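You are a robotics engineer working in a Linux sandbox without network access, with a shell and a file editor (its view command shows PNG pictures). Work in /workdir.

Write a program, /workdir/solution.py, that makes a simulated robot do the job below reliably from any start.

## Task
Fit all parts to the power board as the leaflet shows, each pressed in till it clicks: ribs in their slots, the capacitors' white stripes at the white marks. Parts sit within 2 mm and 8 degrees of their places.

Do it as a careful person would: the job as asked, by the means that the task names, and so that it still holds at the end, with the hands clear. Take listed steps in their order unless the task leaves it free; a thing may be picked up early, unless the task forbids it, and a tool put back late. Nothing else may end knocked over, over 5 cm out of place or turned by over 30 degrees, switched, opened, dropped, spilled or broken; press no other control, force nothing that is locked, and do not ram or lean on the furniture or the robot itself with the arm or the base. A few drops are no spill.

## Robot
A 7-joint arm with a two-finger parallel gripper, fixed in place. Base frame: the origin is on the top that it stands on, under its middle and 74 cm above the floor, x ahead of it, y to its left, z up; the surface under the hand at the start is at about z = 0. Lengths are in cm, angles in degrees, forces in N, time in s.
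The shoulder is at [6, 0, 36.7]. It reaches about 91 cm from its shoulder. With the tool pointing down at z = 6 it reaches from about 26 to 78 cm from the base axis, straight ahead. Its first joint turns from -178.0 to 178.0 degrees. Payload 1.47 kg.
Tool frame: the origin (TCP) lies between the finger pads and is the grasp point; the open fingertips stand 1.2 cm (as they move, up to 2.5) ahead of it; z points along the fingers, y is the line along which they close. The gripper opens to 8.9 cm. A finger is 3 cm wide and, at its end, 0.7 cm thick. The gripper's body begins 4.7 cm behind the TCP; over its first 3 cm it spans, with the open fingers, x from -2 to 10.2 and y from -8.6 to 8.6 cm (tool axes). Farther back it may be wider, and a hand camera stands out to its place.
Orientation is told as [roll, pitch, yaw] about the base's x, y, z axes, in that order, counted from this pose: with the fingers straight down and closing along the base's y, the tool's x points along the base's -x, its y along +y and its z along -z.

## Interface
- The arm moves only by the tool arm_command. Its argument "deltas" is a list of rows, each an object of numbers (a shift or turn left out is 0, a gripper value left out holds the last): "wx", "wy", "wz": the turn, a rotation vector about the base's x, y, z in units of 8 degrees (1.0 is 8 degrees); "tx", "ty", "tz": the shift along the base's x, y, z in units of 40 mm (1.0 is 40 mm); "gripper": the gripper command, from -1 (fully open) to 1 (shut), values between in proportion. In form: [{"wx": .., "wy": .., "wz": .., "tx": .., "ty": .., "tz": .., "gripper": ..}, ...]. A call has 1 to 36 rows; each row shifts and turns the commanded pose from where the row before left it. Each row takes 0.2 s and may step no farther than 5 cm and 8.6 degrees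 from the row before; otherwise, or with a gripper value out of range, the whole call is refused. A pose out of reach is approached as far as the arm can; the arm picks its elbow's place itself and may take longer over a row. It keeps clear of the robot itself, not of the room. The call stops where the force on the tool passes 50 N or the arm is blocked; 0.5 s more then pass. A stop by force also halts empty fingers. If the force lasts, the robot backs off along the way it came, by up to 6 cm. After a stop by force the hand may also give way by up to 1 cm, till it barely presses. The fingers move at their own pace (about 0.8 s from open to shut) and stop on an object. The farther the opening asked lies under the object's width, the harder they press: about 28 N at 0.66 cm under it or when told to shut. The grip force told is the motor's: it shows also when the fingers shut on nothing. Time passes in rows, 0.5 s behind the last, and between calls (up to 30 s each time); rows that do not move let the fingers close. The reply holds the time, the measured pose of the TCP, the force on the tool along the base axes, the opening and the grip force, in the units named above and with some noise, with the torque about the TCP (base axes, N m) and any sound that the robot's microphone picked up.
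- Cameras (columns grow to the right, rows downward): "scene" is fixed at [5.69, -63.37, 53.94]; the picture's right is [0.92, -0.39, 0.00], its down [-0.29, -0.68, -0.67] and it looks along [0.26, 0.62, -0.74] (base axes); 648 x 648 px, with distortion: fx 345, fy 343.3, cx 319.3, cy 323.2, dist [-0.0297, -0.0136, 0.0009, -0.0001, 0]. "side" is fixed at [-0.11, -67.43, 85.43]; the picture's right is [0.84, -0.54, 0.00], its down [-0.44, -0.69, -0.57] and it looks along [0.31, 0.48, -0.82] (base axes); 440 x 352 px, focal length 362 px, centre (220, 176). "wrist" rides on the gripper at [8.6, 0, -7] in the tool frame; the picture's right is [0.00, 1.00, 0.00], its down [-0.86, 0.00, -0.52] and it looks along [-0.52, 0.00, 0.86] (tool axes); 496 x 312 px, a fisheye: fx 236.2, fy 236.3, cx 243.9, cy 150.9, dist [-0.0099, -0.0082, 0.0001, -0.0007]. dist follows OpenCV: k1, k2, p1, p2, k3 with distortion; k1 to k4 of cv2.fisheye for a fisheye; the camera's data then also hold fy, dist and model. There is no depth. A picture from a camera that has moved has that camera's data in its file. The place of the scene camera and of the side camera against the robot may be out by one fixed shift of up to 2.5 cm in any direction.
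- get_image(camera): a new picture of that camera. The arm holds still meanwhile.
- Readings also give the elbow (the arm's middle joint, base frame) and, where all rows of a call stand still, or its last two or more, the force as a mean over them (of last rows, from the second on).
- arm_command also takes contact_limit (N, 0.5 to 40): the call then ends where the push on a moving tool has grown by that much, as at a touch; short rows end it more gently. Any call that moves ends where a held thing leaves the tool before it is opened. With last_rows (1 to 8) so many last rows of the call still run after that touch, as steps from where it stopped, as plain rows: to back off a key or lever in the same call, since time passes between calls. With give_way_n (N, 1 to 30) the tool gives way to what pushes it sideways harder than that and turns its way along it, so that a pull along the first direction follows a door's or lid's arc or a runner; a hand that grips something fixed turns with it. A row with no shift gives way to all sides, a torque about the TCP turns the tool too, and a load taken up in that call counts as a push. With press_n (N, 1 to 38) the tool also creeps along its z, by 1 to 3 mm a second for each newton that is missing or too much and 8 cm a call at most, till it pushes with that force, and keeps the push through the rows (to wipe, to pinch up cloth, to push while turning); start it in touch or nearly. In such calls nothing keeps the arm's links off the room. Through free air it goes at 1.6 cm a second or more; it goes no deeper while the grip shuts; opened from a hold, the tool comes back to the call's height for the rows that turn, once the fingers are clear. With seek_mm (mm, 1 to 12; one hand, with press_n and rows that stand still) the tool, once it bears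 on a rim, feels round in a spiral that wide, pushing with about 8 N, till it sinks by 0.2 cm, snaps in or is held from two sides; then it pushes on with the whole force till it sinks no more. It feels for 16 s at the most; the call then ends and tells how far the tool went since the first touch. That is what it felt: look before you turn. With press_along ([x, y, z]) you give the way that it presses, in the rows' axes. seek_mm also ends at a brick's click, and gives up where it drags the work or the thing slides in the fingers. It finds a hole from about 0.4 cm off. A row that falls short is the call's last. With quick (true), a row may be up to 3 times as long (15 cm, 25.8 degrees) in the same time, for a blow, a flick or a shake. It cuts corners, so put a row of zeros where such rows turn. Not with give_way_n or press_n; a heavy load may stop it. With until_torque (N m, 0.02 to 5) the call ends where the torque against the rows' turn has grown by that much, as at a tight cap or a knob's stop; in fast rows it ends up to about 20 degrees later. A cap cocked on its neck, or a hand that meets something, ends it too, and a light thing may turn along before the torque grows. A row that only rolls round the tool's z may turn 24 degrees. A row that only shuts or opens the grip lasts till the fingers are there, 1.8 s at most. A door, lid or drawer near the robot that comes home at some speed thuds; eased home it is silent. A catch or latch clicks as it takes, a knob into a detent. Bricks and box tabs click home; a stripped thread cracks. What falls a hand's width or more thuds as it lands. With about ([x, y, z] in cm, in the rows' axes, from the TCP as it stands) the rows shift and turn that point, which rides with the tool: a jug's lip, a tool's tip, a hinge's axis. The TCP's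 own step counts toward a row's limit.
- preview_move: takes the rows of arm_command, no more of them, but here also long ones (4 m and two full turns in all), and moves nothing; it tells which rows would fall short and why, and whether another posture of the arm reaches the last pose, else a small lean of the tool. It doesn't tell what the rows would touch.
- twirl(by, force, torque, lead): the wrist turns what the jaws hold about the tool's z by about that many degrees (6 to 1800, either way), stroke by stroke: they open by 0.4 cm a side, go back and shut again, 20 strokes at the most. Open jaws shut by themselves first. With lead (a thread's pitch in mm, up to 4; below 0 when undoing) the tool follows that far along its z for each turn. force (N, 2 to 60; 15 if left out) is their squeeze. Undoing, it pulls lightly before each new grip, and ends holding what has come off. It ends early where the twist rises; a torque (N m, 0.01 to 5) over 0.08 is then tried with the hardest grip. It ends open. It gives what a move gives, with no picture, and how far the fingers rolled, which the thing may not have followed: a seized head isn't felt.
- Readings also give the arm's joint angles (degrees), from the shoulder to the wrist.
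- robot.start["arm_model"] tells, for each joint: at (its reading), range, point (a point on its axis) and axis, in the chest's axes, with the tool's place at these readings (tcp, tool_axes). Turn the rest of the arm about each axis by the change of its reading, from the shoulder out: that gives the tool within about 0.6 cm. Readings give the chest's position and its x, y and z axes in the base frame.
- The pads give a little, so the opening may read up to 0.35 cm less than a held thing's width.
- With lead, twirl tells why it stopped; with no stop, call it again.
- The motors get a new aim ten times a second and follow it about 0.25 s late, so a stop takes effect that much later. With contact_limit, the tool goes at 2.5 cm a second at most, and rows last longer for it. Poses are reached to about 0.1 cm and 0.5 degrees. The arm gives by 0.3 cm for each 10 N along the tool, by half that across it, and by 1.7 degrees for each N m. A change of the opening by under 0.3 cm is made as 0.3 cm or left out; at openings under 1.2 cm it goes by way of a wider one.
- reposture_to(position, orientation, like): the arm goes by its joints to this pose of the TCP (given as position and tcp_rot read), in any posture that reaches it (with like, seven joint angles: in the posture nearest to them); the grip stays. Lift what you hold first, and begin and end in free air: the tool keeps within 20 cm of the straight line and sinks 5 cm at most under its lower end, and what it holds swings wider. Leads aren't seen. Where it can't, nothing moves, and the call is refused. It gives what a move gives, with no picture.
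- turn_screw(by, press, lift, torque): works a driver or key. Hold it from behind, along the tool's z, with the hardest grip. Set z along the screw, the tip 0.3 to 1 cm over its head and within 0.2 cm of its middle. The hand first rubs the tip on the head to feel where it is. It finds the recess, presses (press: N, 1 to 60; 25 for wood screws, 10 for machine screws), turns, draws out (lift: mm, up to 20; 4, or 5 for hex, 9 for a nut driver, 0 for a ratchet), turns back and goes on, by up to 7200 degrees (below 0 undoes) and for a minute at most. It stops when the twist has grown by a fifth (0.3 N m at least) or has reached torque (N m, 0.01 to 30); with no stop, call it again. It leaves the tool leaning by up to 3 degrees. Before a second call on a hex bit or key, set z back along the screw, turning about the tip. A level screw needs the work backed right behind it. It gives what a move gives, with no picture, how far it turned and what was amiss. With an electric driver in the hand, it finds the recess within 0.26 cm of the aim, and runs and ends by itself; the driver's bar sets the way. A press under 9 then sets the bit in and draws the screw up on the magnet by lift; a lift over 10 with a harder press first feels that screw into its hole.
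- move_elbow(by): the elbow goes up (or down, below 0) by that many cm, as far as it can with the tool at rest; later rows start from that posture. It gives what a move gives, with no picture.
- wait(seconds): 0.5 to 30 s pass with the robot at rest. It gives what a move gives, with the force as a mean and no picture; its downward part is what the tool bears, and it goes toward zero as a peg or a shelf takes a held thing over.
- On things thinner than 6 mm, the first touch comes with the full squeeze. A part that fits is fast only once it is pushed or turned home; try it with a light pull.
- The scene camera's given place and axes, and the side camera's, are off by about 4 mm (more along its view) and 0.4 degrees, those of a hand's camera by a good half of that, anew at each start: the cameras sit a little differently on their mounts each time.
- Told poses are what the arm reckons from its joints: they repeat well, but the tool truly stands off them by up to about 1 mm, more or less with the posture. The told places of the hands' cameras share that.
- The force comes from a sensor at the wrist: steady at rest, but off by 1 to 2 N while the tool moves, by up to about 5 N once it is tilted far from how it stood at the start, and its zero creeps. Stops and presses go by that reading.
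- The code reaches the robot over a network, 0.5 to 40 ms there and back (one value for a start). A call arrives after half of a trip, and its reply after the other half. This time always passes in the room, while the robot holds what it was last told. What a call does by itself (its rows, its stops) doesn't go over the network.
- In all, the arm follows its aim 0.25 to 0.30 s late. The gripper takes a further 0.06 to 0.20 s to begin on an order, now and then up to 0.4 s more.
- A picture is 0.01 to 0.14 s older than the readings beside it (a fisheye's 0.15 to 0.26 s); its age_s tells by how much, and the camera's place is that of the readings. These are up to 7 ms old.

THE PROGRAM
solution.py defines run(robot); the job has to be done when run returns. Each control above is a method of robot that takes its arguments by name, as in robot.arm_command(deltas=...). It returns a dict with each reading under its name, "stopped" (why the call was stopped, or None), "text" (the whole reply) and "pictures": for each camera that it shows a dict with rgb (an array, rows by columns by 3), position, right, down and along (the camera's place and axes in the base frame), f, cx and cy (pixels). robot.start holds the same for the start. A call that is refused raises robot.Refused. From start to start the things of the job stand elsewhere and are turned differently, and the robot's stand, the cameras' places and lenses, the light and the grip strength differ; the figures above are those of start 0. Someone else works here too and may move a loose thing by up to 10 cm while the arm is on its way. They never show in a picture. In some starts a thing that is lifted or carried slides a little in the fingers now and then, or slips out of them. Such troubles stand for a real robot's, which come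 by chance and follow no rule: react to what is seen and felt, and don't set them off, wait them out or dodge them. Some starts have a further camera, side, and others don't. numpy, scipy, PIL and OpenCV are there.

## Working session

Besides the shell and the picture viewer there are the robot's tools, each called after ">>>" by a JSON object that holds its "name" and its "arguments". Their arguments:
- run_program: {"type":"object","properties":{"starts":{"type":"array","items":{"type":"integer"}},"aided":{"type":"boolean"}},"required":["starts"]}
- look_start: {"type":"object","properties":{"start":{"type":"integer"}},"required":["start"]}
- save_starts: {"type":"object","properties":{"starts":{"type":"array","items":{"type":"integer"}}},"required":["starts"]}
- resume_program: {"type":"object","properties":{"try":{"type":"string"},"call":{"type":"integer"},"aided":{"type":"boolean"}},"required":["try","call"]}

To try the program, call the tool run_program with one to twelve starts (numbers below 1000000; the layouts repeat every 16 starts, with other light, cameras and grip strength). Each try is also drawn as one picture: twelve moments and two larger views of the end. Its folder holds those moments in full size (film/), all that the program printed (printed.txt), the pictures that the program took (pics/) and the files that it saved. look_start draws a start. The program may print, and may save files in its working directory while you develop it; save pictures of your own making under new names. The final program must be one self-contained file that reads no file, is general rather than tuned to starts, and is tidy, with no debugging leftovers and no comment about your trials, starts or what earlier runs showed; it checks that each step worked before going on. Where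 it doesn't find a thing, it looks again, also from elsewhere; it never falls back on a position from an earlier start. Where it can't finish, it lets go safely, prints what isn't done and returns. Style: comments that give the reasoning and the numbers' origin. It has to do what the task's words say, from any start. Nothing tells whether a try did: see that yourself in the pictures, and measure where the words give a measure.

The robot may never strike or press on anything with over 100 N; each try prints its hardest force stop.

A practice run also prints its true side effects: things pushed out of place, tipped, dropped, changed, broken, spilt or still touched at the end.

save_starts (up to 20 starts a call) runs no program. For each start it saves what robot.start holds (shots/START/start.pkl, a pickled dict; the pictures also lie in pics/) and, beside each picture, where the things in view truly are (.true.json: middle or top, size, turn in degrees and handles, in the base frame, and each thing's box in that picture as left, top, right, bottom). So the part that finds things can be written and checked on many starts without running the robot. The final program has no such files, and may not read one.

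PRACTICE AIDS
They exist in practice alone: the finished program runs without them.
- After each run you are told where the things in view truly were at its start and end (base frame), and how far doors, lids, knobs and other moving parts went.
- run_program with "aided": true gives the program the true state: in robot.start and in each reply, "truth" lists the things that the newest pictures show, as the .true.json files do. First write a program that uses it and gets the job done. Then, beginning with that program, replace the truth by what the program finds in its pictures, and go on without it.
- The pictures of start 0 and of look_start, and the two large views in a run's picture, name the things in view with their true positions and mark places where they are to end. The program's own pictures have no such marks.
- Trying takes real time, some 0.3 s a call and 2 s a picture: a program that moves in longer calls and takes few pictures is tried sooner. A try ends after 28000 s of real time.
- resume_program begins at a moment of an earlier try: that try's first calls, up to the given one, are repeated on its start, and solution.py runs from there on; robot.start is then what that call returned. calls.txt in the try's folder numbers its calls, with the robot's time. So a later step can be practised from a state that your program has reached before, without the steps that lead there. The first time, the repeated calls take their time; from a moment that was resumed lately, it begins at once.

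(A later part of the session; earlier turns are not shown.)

>>> {"name": "run_program", "arguments": {"starts": [1,6,12,3], "aided": true}}

```text
start 1: the program ran to its end; ended at 375 s after 227 calls; force stops 0; side effects: none; picture: runs/014_start1/film.png
truly, at the start (base frame, cm): capacitor middle [54.4, -17.1, 1.5], turned -5.0 degrees; capacitor middle [48.6, 0.7, 1.5], turned -70.0 degrees; capacitor middle [42.7, -18.3, 1.5], turned 123.0 degrees; capacitor middle [46.9, 5.3, 1.5], turned 160.0 degrees; ring choke middle [30.1, 5.1, 1.4], turned -157.0 degrees; relay middle [23.6, -5.3, 1.3], turned -45.0 degrees; relay middle [56.5, -6.0, 1.3], turned 100.0 degrees; control card middle [12.1, -47.9, 3.2], turned -112.0 degrees; driver card middle [14.6, -42.0, 3.2], turned -112.0 degrees; orange fuse middle [10.5, -40.3, 2.6], turned -112.0 degrees; orange fuse middle [4.3, -44.7, 2.6], turned -112.0 degrees; yellow fuse middle [8.0, -46.2, 2.6], turned -112.0 degrees; orange fuse middle [6.8, -38.8, 2.6], turned -112.0 degrees; short terminal block middle [10.9, -15.2, 0.8], turned 11.0 degrees; long terminal block middle [27.6, -34.6, 1.1], turned -131.0 degrees; kitting block middle [38.8, -2.1, 1.3], turned -136.0 degrees
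truly, at the end (base frame, cm): capacitor middle [54.4, -17.1, 1.5], turned -5.0 degrees; capacitor middle [34.8, -20.3, 4.9], turned -136.0 degrees; capacitor middle [42.7, -18.3, 1.5], turned 123.0 degrees; capacitor middle [46.9, 5.3, 1.5], turned 160.0 degrees; ring choke middle [30.1, 5.1, 1.4], turned -157.0 degrees; relay middle [23.6, -5.3, 1.3], turned -45.0 degrees; relay middle [56.5, -6.0, 1.3], turned 100.0 degrees; control card middle [23.8, -24.4, 4.7], turned -135.0 degrees; driver card middle [19.1, -29.0, 4.7], turned -135.0 degrees; orange fuse middle [10.5, -40.3, 2.6], turned -112.0 degrees; orange fuse middle [29.1, -14.6, 4.1], turned -135.0 degrees; yellow fuse middle [25.7, -18.0, 4.1], turned -135.0 degrees; orange fuse middle [6.8, -38.8, 2.6], turned -112.0 degrees; short terminal block middle [10.9, -15.2, 0.8], turned 11.0 degrees; long terminal block middle [27.6, -34.6, 1.1], turned -131.0 degrees; power board leaflet middle [41.8, -40.4, 13.3], turned -135.0 degrees
END fitted 5 troubles 0 sim 375 real 388

start 6: the program ran to its end; ended at 748 s after 432 calls; force stops 0; side effects: none; picture: runs/014_start6/film.png
truly, at the start (base frame, cm): capacitor middle [71.7, -44.4, 1.5], turned 17.0 degrees; capacitor middle [66.1, -50.9, 1.5], turned -19.0 degrees; capacitor middle [53.4, -45.5, 1.5], turned -71.0 degrees; capacitor middle [76.5, -32.4, 1.5], turned -45.0 degrees; ring choke middle [54.4, -22.7, 1.5], turned -147.0 degrees; relay middle [65.9, -21.7, 1.6], turned 12.0 degrees; relay middle [44.5, -20.7, 1.3], turned -83.0 degrees; control card middle [10.8, -30.5, 3.2], turned -153.0 degrees; driver card middle [16.5, -27.7, 3.2], turned -153.0 degrees; orange fuse middle [14.5, -23.7, 2.6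], turned -153.0 degrees; orange fuse middle [7.0, -23.0, 2.6], turned -153.0 degrees; yellow fuse middle [8.8, -26.6, 2.6], turned -153.0 degrees; orange fuse middle [12.7, -20.1, 2.6], turned -153.0 degrees; short terminal block middle [17.1, -31.3, 1.4], turned 79.0 degrees; long terminal block middle [4.2, -56.7, 0.8], turned -5.0 degrees; copper winding middle [-6.5, -31.3, 0.7], turned -180.0 degrees
truly, at the end (base frame, cm): capacitor middle [71.7, -44.4, 1.5], turned 17.0 degrees; capacitor middle [66.1, -50.9, 1.5], turned -19.0 degrees; capacitor middle [53.4, -45.5, 1.5], turned -71.0 degrees; capacitor middle [45.2, -38.9, 4.9], turned -180.0 degrees; ring choke middle [54.1, -22.6, 1.5], turned -153.0 degrees; relay middle [65.9, -22.3, 1.3], turned 10.0 degrees; relay middle [44.5, -20.7, 1.3], turned -83.0 degrees; control card middle [34.6, -34.0, 4.7], turned 180.0 degrees; driver card middle [45.6, -10.1, 2.3], turned -121.0 degrees; orange fuse middle [45.2, -30.9, 4.1], turned -180.0 degrees; orange fuse middle [7.0, -23.0, 2.6], turned -153.0 degrees; yellow fuse middle [40.4, -30.9, 4.1], turned -180.0 degrees; orange fuse middle [12.7, -20.1, 2.6], turned -153.0 degrees; short terminal block middle [17.1, -31.3, 1.4], turned 79.0 degrees; long terminal block middle [4.2, -56.7, 0.8], turned -5.0 degrees; kitting block middle [58.4, -33.2, 1.3], turned 175.0 degrees
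END fitted 4 troubles 1 sim 748 real 785

start 12: the program ran to its end; ended at 452 s after 255 calls; force stops 0; side effects: none; picture: runs/014_start12/film.png
truly, at the start (base frame, cm): capacitor middle [15.1, 56.3, 1.5], turned 73.0 degrees; capacitor middle [23.6, 45.2, 1.5], turned 41.0 degrees; capacitor middle [22.8, 37.6, 2.1], turned 49.0 degrees; capacitor middle [14.1, 30.2, 3.4], turned -20.0 degrees; ring choke middle [25.8, 14.8, 0.9], turned -171.0 degrees; relay middle [34.4, 21.2, 1.3], turned -179.0 degrees; relay middle [23.9, 31.2, 1.7], turned -21.0 degrees; control card middle [64.6, 32.5, 3.2], turned 4.0 degrees; driver card middle [58.2, 32.1, 3.2], turned 4.0 degrees; orange fuse middle [58.5, 27.6, 2.6], turned 4.0 degrees; orange fuse middle [65.2, 24.1, 2.6], turned 4.0 degrees; yellow fuse middle [64.9, 28.1, 2.6], turned 4.0 degrees; orange fuse middle [58.8, 23.6, 2.6], turned 4.0 degrees; short terminal block middle [57.0, 15.6, 1.4], turned 175.0 degrees; long terminal block middle [72.8, 27.0, 0.8], turned 105.0 degrees; power board leaflet middle [46.4, 55.0, 13.3], turned 2.0 degrees
truly, at the end (base frame, cm): capacitor middle [15.1, 56.3, 1.5], turned 73.0 degrees; capacitor middle [23.6, 45.2, 1.5], turned 41.0 degrees; capacitor middle [22.8, 37.6, 2.1], turned 49.0 degrees; capacitor middle [29.8, 39.0, 4.9], turned -2.0 degrees; ring choke middle [25.8, 14.8, 0.9], turned -171.0 degrees; relay middle [34.4, 21.2, 1.3], turned -179.0 degrees; relay middle [23.9, 31.2, 1.7], turned -21.0 degrees; control card middle [40.4, 34.0, 4.7], turned 0.0 degrees; driver card middle [47.0, 34.0, 4.8], turned 0.0 degrees; orange fuse middle [58.5, 27.6, 2.6], turned 4.0 degrees; orange fuse middle [65.2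, 24.1, 2.6], turned 4.0 degrees; yellow fuse middle [34.6, 30.9, 4.1], turned 0.0 degrees; orange fuse middle [29.8, 30.9, 4.2], turned 0.0 degrees; short terminal block middle [57.0, 15.6, 1.4], turned 175.0 degrees; long terminal block middle [72.8, 27.0, 0.8], turned 105.0 degrees; power board leaflet middle [46.4, 55.0, 13.3], turned 2.0 degrees
END fitted 5 troubles 1 sim 452 real 480

start 3: the program ran to its end; ended at 537 s after 353 calls; force stops 0; side effects: none; picture: runs/014_start3/film.png
truly, at the start (base frame, cm): capacitor middle [30.6, 76.3, 1.5], turned 61.0 degrees; capacitor middle [50.3, 67.6, 1.5], turned -11.0 degrees; capacitor middle [39.7, 62.9, 1.5], turned 93.0 degrees; capacitor middle [19.5, 65.7, 3.4], turned -94.0 degrees; ring choke middle [44.8, 51.5, 0.9], turned -22.0 degrees; relay middle [22.0, 57.6, 3.0], turned 40.0 degrees; relay middle [24.3, 47.6, 1.6], turned 153.0 degrees; control card middle [32.0, 13.7, 3.2], turned -90.0 degrees; driver card middle [32.0, 20.1, 3.2], turned -90.0 degrees; orange fuse middle [27.6, 20.1, 2.6], turned -90.0 degrees; orange fuse middle [23.6, 13.7, 2.6], turned -90.0 degrees; yellow fuse middle [27.6, 13.7, 2.6], turned -90.0 degrees; orange fuse middle [23.6, 20.1, 2.6], turned -90.0 degrees; short terminal block middle [18.3, 29.2, 0.8], turned -63.0 degrees; long terminal block middle [21.3, 37.6, 0.8], turned -114.0 degrees; kitting block middle [25.5, 16.9, 1.4], turned -90.0 degrees
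truly, at the end (base frame, cm): capacitor middle [30.6, 76.3, 1.5], turned 61.0 degrees; capacitor middle [50.3, 67.6, 1.5], turned -11.0 degrees; capacitor middle [39.7, 62.9, 1.5], turned 93.0 degrees; capacitor middle [38.9, 50.2, 4.9], turned -91.0 degrees; ring choke middle [44.8, 51.5, 0.9], turned -22.0 degrees; relay middle [22.0, 57.6, 3.0], turned 40.0 degrees; relay middle [24.3, 47.6, 1.6], turned 153.0 degrees; control card middle [34.0, 39.6, 4.7], turned -90.0 degrees; driver card middle [12.0, 45.5, 2.3], turned 0.0 degrees; orange fuse middle [30.9, 50.2, 4.1], turned 90.0 degrees; orange fuse middle [23.8, 13.7, 2.6], turned -90.0 degrees; yellow fuse middle [30.9, 45.4, 4.1], turned -91.0 degrees; orange fuse middle [23.7, 20.1, 2.6], turned -90.0 degrees; short terminal block middle [18.3, 29.2, 0.8], turned -63.0 degrees; long terminal block middle [21.3, 37.6, 0.8], turned -114.0 degrees; power board leaflet middle [58.2, 41.0, 13.3], turned -90.0 degrees
END fitted 4 troubles 1 sim 537 real 543
```

```bash
cd /workdir/runs; cut -c1-210 014_start1/log.txt; echo; cut -c1-230 014_start6/log.txt
```

```text
  89 SURVEY #17 mount [-0.36  0.07 -0.28][-0.2  0.1  0.3] ['[ 24.74 -23.48  -0.  ][   0.1   -0.1 -135.2]', '[38.71 -2.15 -0.  ][   0.     0.  -136.1]', '[  7.35 -42.6   -0.  ][   0.     0.  -112.1]'] leaf ['[ 4
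 116 EXAMINE [49.  1.  2.] #17-19 capac ERR[-0.03 -0.1  -0.01] tilt 90/90 yaw -0 []
 116 TAKE capacitor at [49.  1.  1.] cost 9.0 w 2.9 mg 0.40 lean 45->45 ring nests up
 124   hover #20 moved [ 0.07  0.03 -0.  ] ERR[ 0.05 -0.07 -0.01] tilt 90/90 yaw -0
 129   took w 2.95 grip 28
 138   hold #21 sh 0.57 e 0.82 aside 0.11 tip 0 gain 1.00 d [-0.01 -0.01  0.  ] ERR[-0.02 -0.04  0.01] tilt 0/0 yaw 1
 138   socket d [ 0.09 -0.07] e 0.68
 143   touch f [0. 0. 1.] off [-0.03  0.02  0.05] stopped in row 14: the force on the tool
 143   let go at [46.1  -3.75  3.45] f [ 0.  1. -0.]
 164   stripe #25 turned 0.3 ERR[-0.09 -0.09  0.02] tilt 0/0 yaw -0
 164 EXAMINE [46. -4.  3.] #22-25 capac ERR[-0.09 -0.09  0.02] tilt 0/0 yaw 10 []
 164 TAKE capacitor at [46. -4.  3.] cost 2.2 w 2.9 mg 0.60 lean 0->0 board FINAL
 168   hover #26 moved [-0.03  0.    0.  ] ERR[-0.12 -0.09  0.02] tilt 0/0 yaw 10
 172   took w 2.99 grip 28
 183   hold #27 sh 0.59 e 0.71 aside 0.18 tip 0 gain 1.03 d [ 0.01 -0.06  0.  ] ERR[ 0.02 -0.06  0.05] tilt 0/0 yaw 11
 183   socket d [ 0.01 -0.02] e 0.53
 187   touch f [ 0. -0.  0.] off [0.04 0.   1.08] stopped in row 7: the force on the tool 
 198   seek 3 f [-0. -0.  9.] off [0.15 0.07 0.54]  it sank and bears again, or is held from two sides; the c
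 201     heard: snap
 202   bear  11@0.69 21@0.67 18@0.22 1@0.22 side N 3 drift 0.05 rot 0.6
 202   let go at [ 34.79 -20.32   4.95] f [-0. -0.  0.]
 207   stripe #28 turned 9.1 ERR[-0.15 -0.1  -0.01] tilt 0/2 yaw 1
 207 TAKE capacitor at [ 35. -20.   5.] cost 2.9 w 2.9 mg 0.60 lean 15->15 board FINAL
 216   hover #29 moved [ 0.07  0.03 -0.  ] ERR[-0.08 -0.06 -0.01] tilt 0/2 yaw 1
 221   took w 2.95 grip 28
 223   let go at [ 34.75 -20.31   4.88] f [ 1.  1. -0.]
 232   stripe #30 turned 1.0 ERR[-0.15 -0.1  -0.01] tilt 0/1 yaw -0
 232 TAKE control card at [ 12. -48.   3.] cost 2.8 w 0.2 mg 0.60 lean 0->0 board FINAL
 245   hover #31 moved [ 0.03 -0.08 -0.  ] ERR[-0.03 -0.12 -0.03] tilt 0/0 yaw -0
 249   took w 0.22 grip 25
 258   hold #32 sh 0.36 e 0.88 aside 0.09 tip 5 gain 1.01 d [-0.01  0.11 -0.  ] ERR[-0.14 -0.08 -0.14] tilt 0/0 yaw -0
 258   socket d [ 0.02 -0.  ] e 0.65
 262   touch f [-0. -0. -1.] off [-0.07 -0.04  0.69] stopped in row 7: the force on the tool 
 266     heard: snap
 266   seek 3 f [-2. -0.  7.] off [-0.04 -0.07 -0.17]  it sank and bears again, or is held from two sides; the c
 266   let go at [ 23.58 -24.39   4.53] f [-1. -0.  7.]
 268 TAKE driver card at [ 14. -42.   3.] cost 2.9 w 0.2 mg 0.60 lean 0->0 board FINAL
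 276   hover #33 moved [-0.05 -0.11 -0.  ] ERR[-0.18 -0.13 -0.  ] tilt 0/0 yaw -0
 279   took w 0.22 grip 25
 290   hold #34 sh 0.28 e 0.90 aside 0.10 tip 0 gain 1.00 d [-0.02 -0.09  0.  ] ERR[-0.14 -0.1   0.08] tilt 0/0 yaw -0
 290   socket d [-0.01 -0.01] e 0.75
 294   touch f [-0. -0. -0.] off [-0.03 -0.06  0.93] stopped in row 5: the force on the tool 
 297     heard: snap
 297   seek 3 f [-2. -0.  7.] off [-0.03 -0.1   0.07]  it sank and bears again, or is held from two sides; the c
 297   let go at [ 18.87 -29.07   4.78] f [-1. -1.  7.]
 300 TAKE yellow fuse at [  8. -46.   3.] cost 2.9 w 0.8 mg 0.60 lean 0->0 board FINAL
 307   hover #35 moved [0.03 0.04 0.  ] ERR[ 0.   -0.04 -0.04] tilt 0/2 yaw 0
 311   took w 0.79 grip 28
 321   hold #36 sh 0.48 e 0.63 aside 0.13 tip 7 gain 0.96 d [0.   0.17 0.  ] ERR[-0.02 -0.05 -0.23] tilt 0/0 yaw -0
 321   socket d [-0.03  0.01] e 0.64
 325   touch f [-0. -1. -1.] off [0.05 0.   0.99] stopped in row 12: the force on the tool
 330     heard: snap
 330   seek 3 f [-1. -0.  6.] off [ 0.04  0.02 -0.2 ]  it sank and bears again, or is held from two sides; the c
 330   let go at [ 25.62 -18.07   3.88] f [-0.  0.  6.]
 333 TAKE orange fuse at [  4. -45.   3.] cost 2.9 w 0.8 mg 0.60 lean 0->0 board FINAL
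 339   hover #37 moved [0.02 0.04 0.  ] ERR[-0.01  0.01 -0.02] tilt 0/2 yaw -1
 343   took w 0.83 grip 28
 353   hold #38 sh 0.51 e 0.82 aside 0.02 tip 0 gain 1.02 d [-0.02  0.02  0.  ] ERR[ 0.07 -0.06 -0.04] tilt 0/2 yaw -0
 353   socket d [-0.05  0.01] e 0.67
 358   touch f [ 2.  1. -0.] off [0.12 0.06 1.43] stopped in row 9: the force on the tool 
 361   seek 3 f [1. 2. 6.] off [0.15 0.06 0.38]  it sank and bears again, or is held from two sides; the c
 364     heard: snap
 365   bear  12@0.53 13@0.25 24@0.11 1@0.10 side N 4 drift 0.08 rot 0.7
 365   let go at [ 29.07 -14.64   4.03] f [1. 0. 1.]
 375 FINAL capacitor ERR[-0.15 -0.1  -0.01] tilt 0/1 yaw 1
 375 FINAL control card ERR[-0.12  0.01 -0.  ] tilt 0/1 yaw -0
 375 FINAL driver card ERR[-0.11 -0.03  0.01] tilt 0/0 yaw -0
 375 FINAL yellow fuse ERR[-0.09 -0.1  -0.01] tilt 0/0 yaw -0
 375 FINAL orange fuse ERR[-0.09 -0.12 -0.02] tilt 0/1 yaw -0
 375 END fitted 5 troubles 0 sim 375 real 388

  82 SURVEY #16 mount [-0.14  0.14 -0.08][0.  0.1 0.1] ['[ 35.96 -34.    -0.  ][   0.1   -0.1 -179.7]', '[ 59.76 -32.67  -0.  ][   0.     0.  -179.8]', '[ 10.68 -23.34  -0.  ][   0.     0.  -153.1]'] leaf ['[ 37.12 -63.76  13.25][
 104 EXAMINE [ 66. -51.   2.] #16-18 capac ERR[-0.05  0.2  -0.01] tilt 90/90 yaw -89 []
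 122 EXAMINE [ 76. -32.   2.] #19-21 capac ERR[-0.12  0.18 -0.01] tilt 90/90 yaw 89 []
 122 TAKE capacitor at [ 76. -32.   1.] cost 7.8 w 2.9 mg 0.40 lean 45->45 ring nests up
 132   hover #22 moved [-0.02  0.04 -0.  ] ERR[-0.14  0.22 -0.01] tilt 90/90 yaw 89
 136   took w 3.00 grip 28
 144   hold #23 sh 0.27 e 0.90 aside 0.17 tip 0 gain 1.00 d [ 0.11  0.11 -0.  ] ERR[0.01 0.08 0.03] tilt 0/1 yaw 7
 144   socket d [-0.08  0.01] e 0.58
 149   touch f [ 1. -1. -0.] off [ 0.07 -0.04  0.46] stopped in row 11: the force on the tool
 166   seek 3 f [-0. -0.  8.] off [ 0.02 -0.11 -0.02] 
 171   hold #24 sh 0.28 e 0.90 aside 0.09 tip 0 gain 1.00 d [-0.06 -0.05 -0.  ] ERR[0.12 0.18 0.06] tilt 0/1 yaw 11
 171   socket d [-0.27 -0.21] e 0.58
 177   touch f [ 2.  0. -1.] off [0.04 0.04 0.52] stopped in row 11: the force on the tool
 194   seek 5 f [0. 0. 8.] off [-0.97 -0.71  0.01] 
 198   hold #25 sh 0.29 e 0.89 aside 0.08 tip 0 gain 1.00 d [-0.05 -0.05  0.  ] ERR[0.07 0.22 0.06] tilt 1/1 yaw 12
 198   socket d [-0.09 -0.03] e 0.14
 202   touch f [-0. -0.  1.] off [-0.01 -0.01  1.49] stopped in row 5: the force on the tool 
 207   seek 7 f [-1.  0.  7.] off [0.17 0.22 0.96]  it sank and bears again, or is held from two sides; the c
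 207   let go at [ 64.03 -32.46   4.36] f [-2.  1.  6.]
 228   stripe #29 turned 4.1 ERR[-0.02  0.11  0.04] tilt 0/0 yaw -1
 228 EXAMINE [ 64. -33.   3.] #26-29 capac ERR[-0.02  0.11  0.04] tilt 0/0 yaw 9 []
 228 TAKE capacitor at [ 64. -32.   4.] cost 0.9 w 2.9 mg 0.60 lean 0->0 board FINAL
 236   hover #30 moved [-0.03  0.01  0.  ] ERR[-0.06  0.13  0.04] tilt 0/0 yaw 9
 240   took w 2.97 grip 28
 244   hold #31 sh 0.34 e 0.67 aside 0.06 tip 0 gain 1.00 d [-0.    0.02 -0.  ] ERR[0.02 0.14 0.  ] tilt 0/0 yaw 9
 244   socket d [ 0.04 -0.17] e 0.47
 248   touch f [ 1.  0. -0.] off [-0.    0.04  1.07] stopped in row 8: the force on the tool 
 266   seek 3 f [2. 0. 8.] off [0.02 0.2  0.51] 
 270   hold #32 sh 0.32 e 0.69 aside 0.05 tip 0 gain 1.00 d [-0.  0.  0.] ERR[0.03 0.15 0.07] tilt 0/1 yaw 9
 270   socket d [ 0.   -0.16] e 0.44
 275   touch f [ 1. -1.  0.] off [0.01 0.   1.04] stopped in row 8: the force on the tool 
 292   seek 5 f [-1. -0.  8.] off [0.02 0.13 0.5 ] 
 296   hold #33 sh 0.32 e 0.71 aside 0.07 tip 0 gain 1.00 d [-0.01 -0.03 -0.  ] ERR[-0.05  0.23  0.01] tilt 0/1 yaw 8
 296   socket d [-0.03 -0.19] e 0.46
 302   touch f [1. 0. 0.] off [-0.    0.02  1.08] stopped in row 8: the force on the tool 
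 320   seek 7 f [-1. -0.  8.] off [0.05 0.21 0.52] 
 323 !! capacitor: it doesn't go down there
 327   hold #34 sh 0.35 e 0.66 aside 0.09 tip 0 gain 1.00 d [-0.01 -0.03 -0.  ] ERR[-0.05  0.15  0.11] tilt 0/1 yaw 8
 327   socket d [-0.01  0.11] e 0.19
 332   touch f [-0. -0.  1.] off [-0.03  0.04  0.04] stopped in row 14: the force on the tool
 332   let go at [ 63.8  -32.32   4.38] f [0. 0. 0.]
 353   stripe #38 turned 2.7 ERR[-0.04  0.1   0.03] tilt 0/0 yaw -1
 353 EXAMINE [ 64. -32.   4.] #35-38 capac ERR[-0.04  0.1   0.03] tilt 0/0 yaw 9 []
 353 TAKE capacitor at [ 64. -32.   4.] cost 0.9 w 2.9 mg 0.60 lean 0->0 board FINAL
 362   hover #39 moved [ 0.02  0.01 -0.  ] ERR[-0.02  0.11  0.03] tilt 0/0 yaw 9
 367   took w 2.97 grip 28
 371   hold #40 sh 0.36 e 0.73 aside 0.04 tip 0 gain 1.01 d [-0.01 -0.04 -0.  ] ERR[0.05 0.15 0.02] tilt 0/0 yaw 9
 371   socket d [0.05 0.  ] e 0.44
 375   touch f [ 1. -1.  0.] off [ 0.03 -0.05  1.1 ] stopped in row 8: the force on the tool 
 382   seek 3 f [0. 1. 8.] off [-0.06  0.03  0.58]  it sank and bears again, or is held from two sides; the c
 388     heard: snap
 389   bear  6@0.73 14@0.72 18@0.70 24@0.62 22@0.25 1@0.25 side N 2 drift 0.04 rot 0.6
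 389   let go at [ 45.18 -38.68   4.99] f [ 0. -0.  0.]
 398   stripe #41 turned 12.0 ERR[ 0.09  0.06 -0.01] tilt 0/3 yaw -3
 398 TAKE capacitor at [ 45. -39.   5.] cost 0.9 w 2.9 mg 0.60 lean 0->0 board FINAL
 405   hover #42 moved [-0.19  0.14  0.  ] ERR[-0.1   0.2  -0.01] tilt 0/3 yaw -3
 410   took w 3.00 grip 28
 412   let go at [ 45.13 -38.59   4.91] f [ 4. -1. -0.]
 421   stripe #43 turned 2.2 ERR[-0.01  0.16 -0.01] tilt 0/2 yaw -2
 421 TAKE control card at [ 11. -30.   3.] cost 2.8 w 0.2 mg 0.60 lean 0->0 board FINAL
 428   hover #44 moved [ 0.03  0.09 -0.  ] ERR[-0.06  0.03 -0.03] tilt 0/0 yaw -0
 432   took w 0.21 grip 24
 442   hold #45 sh 0.45 e 0.82 aside 0.12 tip 9 gain 0.89 d [ 0.02  0.12 -0.  ] ERR[ 0.11  0.11 -0.19] tilt 0/0 yaw 0
 442   socket d [-0.02  0.03] e 0.57
 446   touch f [ 1. -0. -1.] off [ 0.1  -0.04  0.52] stopped in row 9: the force on the tool 
 454     heard: snap
 454   seek 3 f [ 1. -0.  7.] off [ 0.12  0.03 -0.13]  it sank and bears again, or is held from two sides; the c
 454   let go at [ 34.67 -33.74   4.57] f [ 2. -0.  7.]
 457 TAKE driver card at [ 16. -28.   3.] cost 6.4 w 5.1 mg 0.60 lean 30->30 table[ 46. -10.] up
 463   hover #46 moved [ 0.07  0.   -0.  ] ERR[-0.04  0.03  0.  ] tilt 0/0 yaw 0
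 468   took w 5.19 grip 28
 474   hold #47 sh 0.16 e 0.89 aside 0.10 tip 1 gain 1.01 d [-0.05 -0.07  0.  ] ERR[-0.    0.05  0.03] tilt 0/0 yaw 1
 478   touch f [-0.  0.  0.] off [ 0.01 -0.02  0.1 ] stopped in row 5: the force on the tool 
 478   let go at [ 45.51 -10.02   2.4 ] f [0. 0. 0.]
 480 TAKE driver card at [ 46. -10.   2.] cost 5.6 w 5.1 mg 0.60 lean 15->15 table[ 46. -10.] up
 483   hover #48 moved [-0.02  0.01  0.  ] ERR[-0.04  0.06  0.  ] tilt 0/0 yaw 1
 488   took w 5.19 grip 28
 492   hold #49 sh 0.15 e 0.91 aside 0.03 tip 0 gain 1.00 d [-0.01 -0.02  0.  ] ERR[-0.06  0.06  0.04] tilt 0/0 yaw 1
 495   touch f [-0. -0.  0.] off [-0.    0.    0.03] stopped in row 6: the force on the tool 
 495   let go at [ 45.5  -10.     2.33] f [0. 0. 0.]
 498 TAKE driver card at [ 46. -10.   2.] cost 5.6 w 5.1 mg 0.60 lean 15->15 table[ 46. -10.] up
 500   hover #50 moved [-0.03 -0.    0.  ] ERR[-0.04  0.15  0.  ] tilt 0/0 yaw 1
 505   took w 5.19 grip 27
 509   hold #51 sh 0.16 e 0.91 aside 0.08 tip 0 gain 0.99 d [-0.03 -0.07  0.  ] ERR[-0.08  0.1   0.07] tilt 0/0 yaw 1
 512   touch f [-0.  0.  1.] off [-0.07  0.02  0.05] stopped in row 6: the force on the tool 
 512   let go at [45.43 -9.98  2.35] f [0. 0. 0.]
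 515 TAKE driver card at [ 46. -10.   2.] cost 5.6 w 5.1 mg 0.60 lean 15->15 table[ 46. -10.] up
 517   hover #52 moved [-0.07 -0.    0.  ] ERR[-0.08  0.05  0.  ] tilt 0/0 yaw 1
 523   took w 5.19 grip 28
 527   hold #53 sh 0.16 e 0.91 aside 0.05 tip 0 gain 1.00 d [-0.02 -0.05  0.  ] ERR[-0.04  0.06  0.07] tilt 0/0 yaw 1
 531   touch f [0. 0. 1.] off [-0.04  0.04  0.06] stopped in row 5: the force on the tool 
 531   let go at [45.46 -9.96  2.36] f [0. 0. 0.]
 534 TAKE driver card at [ 46. -10.   2.] cost 5.6 w 5.1 mg 0.60 lean 15->15 table[ 46. -10.] up
 535   hover #54 moved [-0.03  0.02  0.  ] ERR[-0.04  0.07  0.  ] tilt 0/0 yaw 1
 541   took w 5.19 grip 27
 544   hold #55 sh 0.16 e 0.92 aside 0.07 tip 1 gain 0.99 d [-0.02 -0.05  0.  ] ERR[-0.06  0.12  0.06] tilt 0/0 yaw 1
 548   touch f [-0. -0.  1.] off [-0.06 -0.03  0.08] stopped in row 6: the force on the tool 
 548   let go at [ 45.44 -10.03   2.38] f [0. 0. 0.]
 550 TAKE driver card at [ 46. -10.   2.] cost 5.6 w 5.1 mg 0.60 lean 15->15 table[ 46. -10.] up
 552   hover #56 moved [-0.04 -0.02  0.  ] ERR[-0.05  0.13  0.  ] tilt 0/0 yaw 1
 557   took w 5.19 grip 28
 561   hold #57 sh 0.15 e 0.91 aside 0.06 tip 0 gain 1.00 d [-0.02 -0.05 -0.  ] ERR[-0.04  0.13  0.04] tilt 0/0 yaw 1
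 564   touch f [-0. -0.  0.] off [0.02 0.02 0.06] stopped in row 6: the force on the tool 
 564   let go at [45.52 -9.98  2.36] f [ 0.  0. -0.]
 567 TAKE driver card at [ 46. -10.   2.] cost 5.6 w 5.1 mg 0.60 lean 15->15 table[ 46. -10.] up
 569   hover #58 moved [-0.    0.02  0.  ] ERR[-0.02  0.07  0.  ] tilt 0/0 yaw 1
 574   took w 5.19 grip 27
 578   hold #59 sh 0.16 e 0.91 aside 0.03 tip 0 gain 0.99 d [-0.01 -0.03  0.  ] ERR[-0.03  0.13 -0.01] tilt 0/0 yaw 1
 581   touch f [0. 0. 0.] off [-0.01 -0.    0.02] stopped in row 5: the force on the tool 
 581   let go at [ 45.49 -10.     2.32] f [ 0.  0. -0.]
 584 TAKE driver card at [ 46. -10.   2.] cost 5.6 w 5.1 mg 0.60 lean 15->15 table[ 46. -10.] up
 586   hover #60 moved [-0.02 -0.01  0.  ] ERR[-0.03  0.14  0.  ] tilt 0/0 yaw 1
 591   took w 5.19 grip 28
 594   hold #61 sh 0.16 e 0.92 aside 0.04 tip 0 gain 0.99 d [-0.02 -0.03  0.  ] ERR[-0.1   0.13  0.06] tilt 0/0 yaw 1
 598   touch f [ 0. -0.  0.] off [ 0.   -0.    0.03] stopped in row 5: the force on the tool 
 598   let go at [ 45.5  -10.     2.33] f [ 1.  0. -0.]
 601 TAKE driver card at [ 46. -10.   2.] cost 5.6 w 5.1 mg 0.60 lean 15->15 table[ 46. -10.] up
 602   hover #62 moved [-0.01  0.    0.  ] ERR[-0.02  0.15  0.  ] tilt 0/0 yaw 1
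 608   took w 5.19 grip 28
 612   hold #63 sh 0.17 e 0.91 aside 0.04 tip 0 gain 1.00 d [-0.01 -0.03 -0.  ] ERR[-0.08  0.13  0.02] tilt 0/0 yaw 1
 615   touch f [-0.  0.  0.] off [ 0.01 -0.01  0.01] stopped in row 6: the force on the tool 
 615   let go at [ 45.51 -10.01   2.31] f [ 0.  0. -0.]
 618 TAKE driver card at [ 46. -10.   2.] cost 5.6 w 5.1 mg 0.60 lean 15->15 table[ 46. -10.] up
 620   hover #64 moved [ 0.03 -0.01 -0.  ] ERR[-0.08  0.14  0.  ] tilt 0/0 yaw 1
 625   took w 5.19 grip 28
 628   hold #65 sh 0.16 e 0.91 aside 0.03 tip 1 gain 0.99 d [-0.01 -0.02 -0.  ] ERR[-0.07  0.1   0.07] tilt 0/0 yaw 1
 632   touch f [-0.  0.  1.] off [-0.03  0.01  0.01] stopped in row 6: the force on the tool 
 632   let go at [45.47 -9.99  2.31] f [0. 0. 0.]
 635 TAKE driver card at [ 46. -10.   2.] cost 5.6 w 5.1 mg 0.60 lean 15->15 table[ 46. -10.] up
 637   hover #66 moved [ 0.01 -0.03 -0.  ] ERR[-0.01  0.12  0.  ] tilt 0/0 yaw 1
 642   took w 5.19 grip 28
 646   hold #67 sh 0.17 e 0.92 aside 0.05 tip 0 gain 1.01 d [-0.02 -0.04  0.  ] ERR[-0.    0.12  0.06] tilt 0/0 yaw 1
 649   touch f [0. 0. 1.] off [ 0.02 -0.02  0.03] stopped in row 6: the force on the tool 
 649   let go at [ 45.52 -10.02   2.33] f [0. 0. 0.]
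 652 TAKE driver card at [ 46. -10.   2.] cost 5.6 w 5.1 mg 0.60 lean 15->15 table[ 46. -10.] up
 654   hover #68 moved [-0.   -0.02 -0.  ] ERR[-0.12  0.13  0.  ] tilt 0/0 yaw 1
 659   took w 5.19 grip 28
 663   hold #69 sh 0.16 e 0.91 aside 0.08 tip 0 gain 0.99 d [-0.02 -0.05 -0.  ] ERR[-0.07  0.11  0.01] tilt 0/0 yaw 1
 666   touch f [-0. -0.  0.] off [0.   0.04 0.03] stopped in row 6: the force on the tool 
 666   let go at [45.5  -9.96  2.33] f [ 0. -0. -0.]
 685 EXAMINE [  9. -26.   3.] #70-72 yello ERR[-0.04 -0.05 -0.  ] tilt 0/2 yaw 0 []
 685 TAKE yellow fuse at [  9. -27.   3.] cost 2.8 w 0.8 mg 0.60 lean 0->0 board FINAL
 687   hover #73 moved [ 0.03  0.03 -0.  ] ERR[-0.01 -0.02 -0.  ] tilt 0/2 yaw 0
 691   took w 0.81 grip 28
 702   hold #74 sh 0.25 e 0.87 aside 0.08 tip 6 gain 0.78 d [-0.01 -0.1  -0.  ] ERR[0.02 0.06 0.15] tilt 0/1 yaw 0
 702   socket d [-0.02 -0.  ] e 0.69
 706   touch f [ 1. -1. -2.] off [ 0.07 -0.05  1.27] stopped in row 10: the force on the tool
 710     heard: snap
 710   seek 3 f [-1.  0.  7.] off [ 0.07 -0.05  0.14]  it sank and bears again, or is held from two sides; the c
 710   let go at [ 40.41 -30.82   4.22] f [-0. -0.  6.]
 714 TAKE orange fuse at [ 14. -24.   3.] cost 2.9 w 0.8 mg 0.60 lean 0->0 board FINAL
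 720   hover #75 moved [-0.01  0.02  0.  ] ERR[-0.09 -0.02 -0.02] tilt 0/2 yaw -0
 724   took w 0.81 grip 28
 734   hold #76 sh 0.27 e 0.78 aside 0.04 tip 5 gain 0.79 d [ 0. -0.  0.] ERR[-0.05  0.04 -0.03] tilt 0/0 yaw 0
 734   socket d [ 0.01 -0.05] e 0.53
 739   touch f [ 1. -0. -3.] off [ 0.01 -0.03  1.14] stopped in row 11: the force on the tool
 743     heard: snap
 743   seek 3 f [-2.  1.  7.] off [ 0.01 -0.04  0.04]  it sank and bears again, or is held from two sides; the c
 743   let go at [ 45.18 -30.84   4.11] f [-2.  1.  7.]
 748 FINAL capacitor ERR[-0.01  0.16 -0.01] tilt 0/2 yaw 0
 748 FINAL control card ERR[-0.03  0.11  0.  ] tilt 0/2 yaw 0
 748 FINAL yellow fuse ERR[-0.05  0.13 -0.02] tilt 0/1 yaw 0
 748 FINAL orange fuse ERR[-0.05  0.15 -0.03] tilt 0/1 yaw 0
 748 END fitted 4 troubles 1 sim 748 real 785
```

```bash
cd /workdir; wc -l dev/src/*.py; ls dev runs
```

```text
    93 dev/src/00_head.py
   218 dev/src/10_models.py
   321 dev/src/20_vision.py
   357 dev/src/30_arm.py
    90 dev/src/35_eye.py
   141 dev/src/40_find.py
   167 dev/src/45_parts.py
   247 dev/src/50_bench.py
   184 dev/src/55_plan.py
   196 dev/src/60_hand.py
   133 dev/src/70_job.py
  2147 total
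dev:
a.txt
b.txt
ba.py
boards.pkl
build.py
ed.py
fake.py
fix9.pkl
geo.py
he15.npy
lg.py
mont.py
rec_010_start12.pkl
rec_012_start1.pkl
rec_012_start6.pkl
rec_012_start9.pkl
sock.pkl
sol.py
src
src_bak4
src_bak5
src_bak6
st_010_start12.pkl
st_012_start1.pkl
st_012_start6.pkl
st_012_start9.pkl
t1.py
t10.py
t11.py
t12.py
t13.py
t14.py
t15.py
t16.py
t17.py
t18.py
t19.py
t2.py
t20.py
t21.py
t22.py
t23.py
t24.py
t25.py
t26.py
t27.py
t3.py
t30.py
t31.py
t32.py
t33.py
t34.py
t35.py
t36.py
t37.py
t38.py
t39.py
t4.py
t40.py
t41.py
t42.py
t43.py
t44.py
t45.py
t5.py
t6.py
t7.py
t8.py
t9.py
t_util.py
truth.pkl
x1.py
x2.py
x3.py
x4.py
xa.py
xh.py
xlib.py
xlog.py

runs:
002_start0
003_start15
004_start11
004_start15
005_start15
006_start15
007_start15
008_start15
009_start1
009_start12
009_start14
009_start2
009_start6
009_start9
010_start12
011_start1
011_start3
011_start6
011_start9
012_start1
012_start3
012_start6
012_start9
013_start1
013_start12
013_start6
014_start1
014_start12
014_start3
014_start6
```

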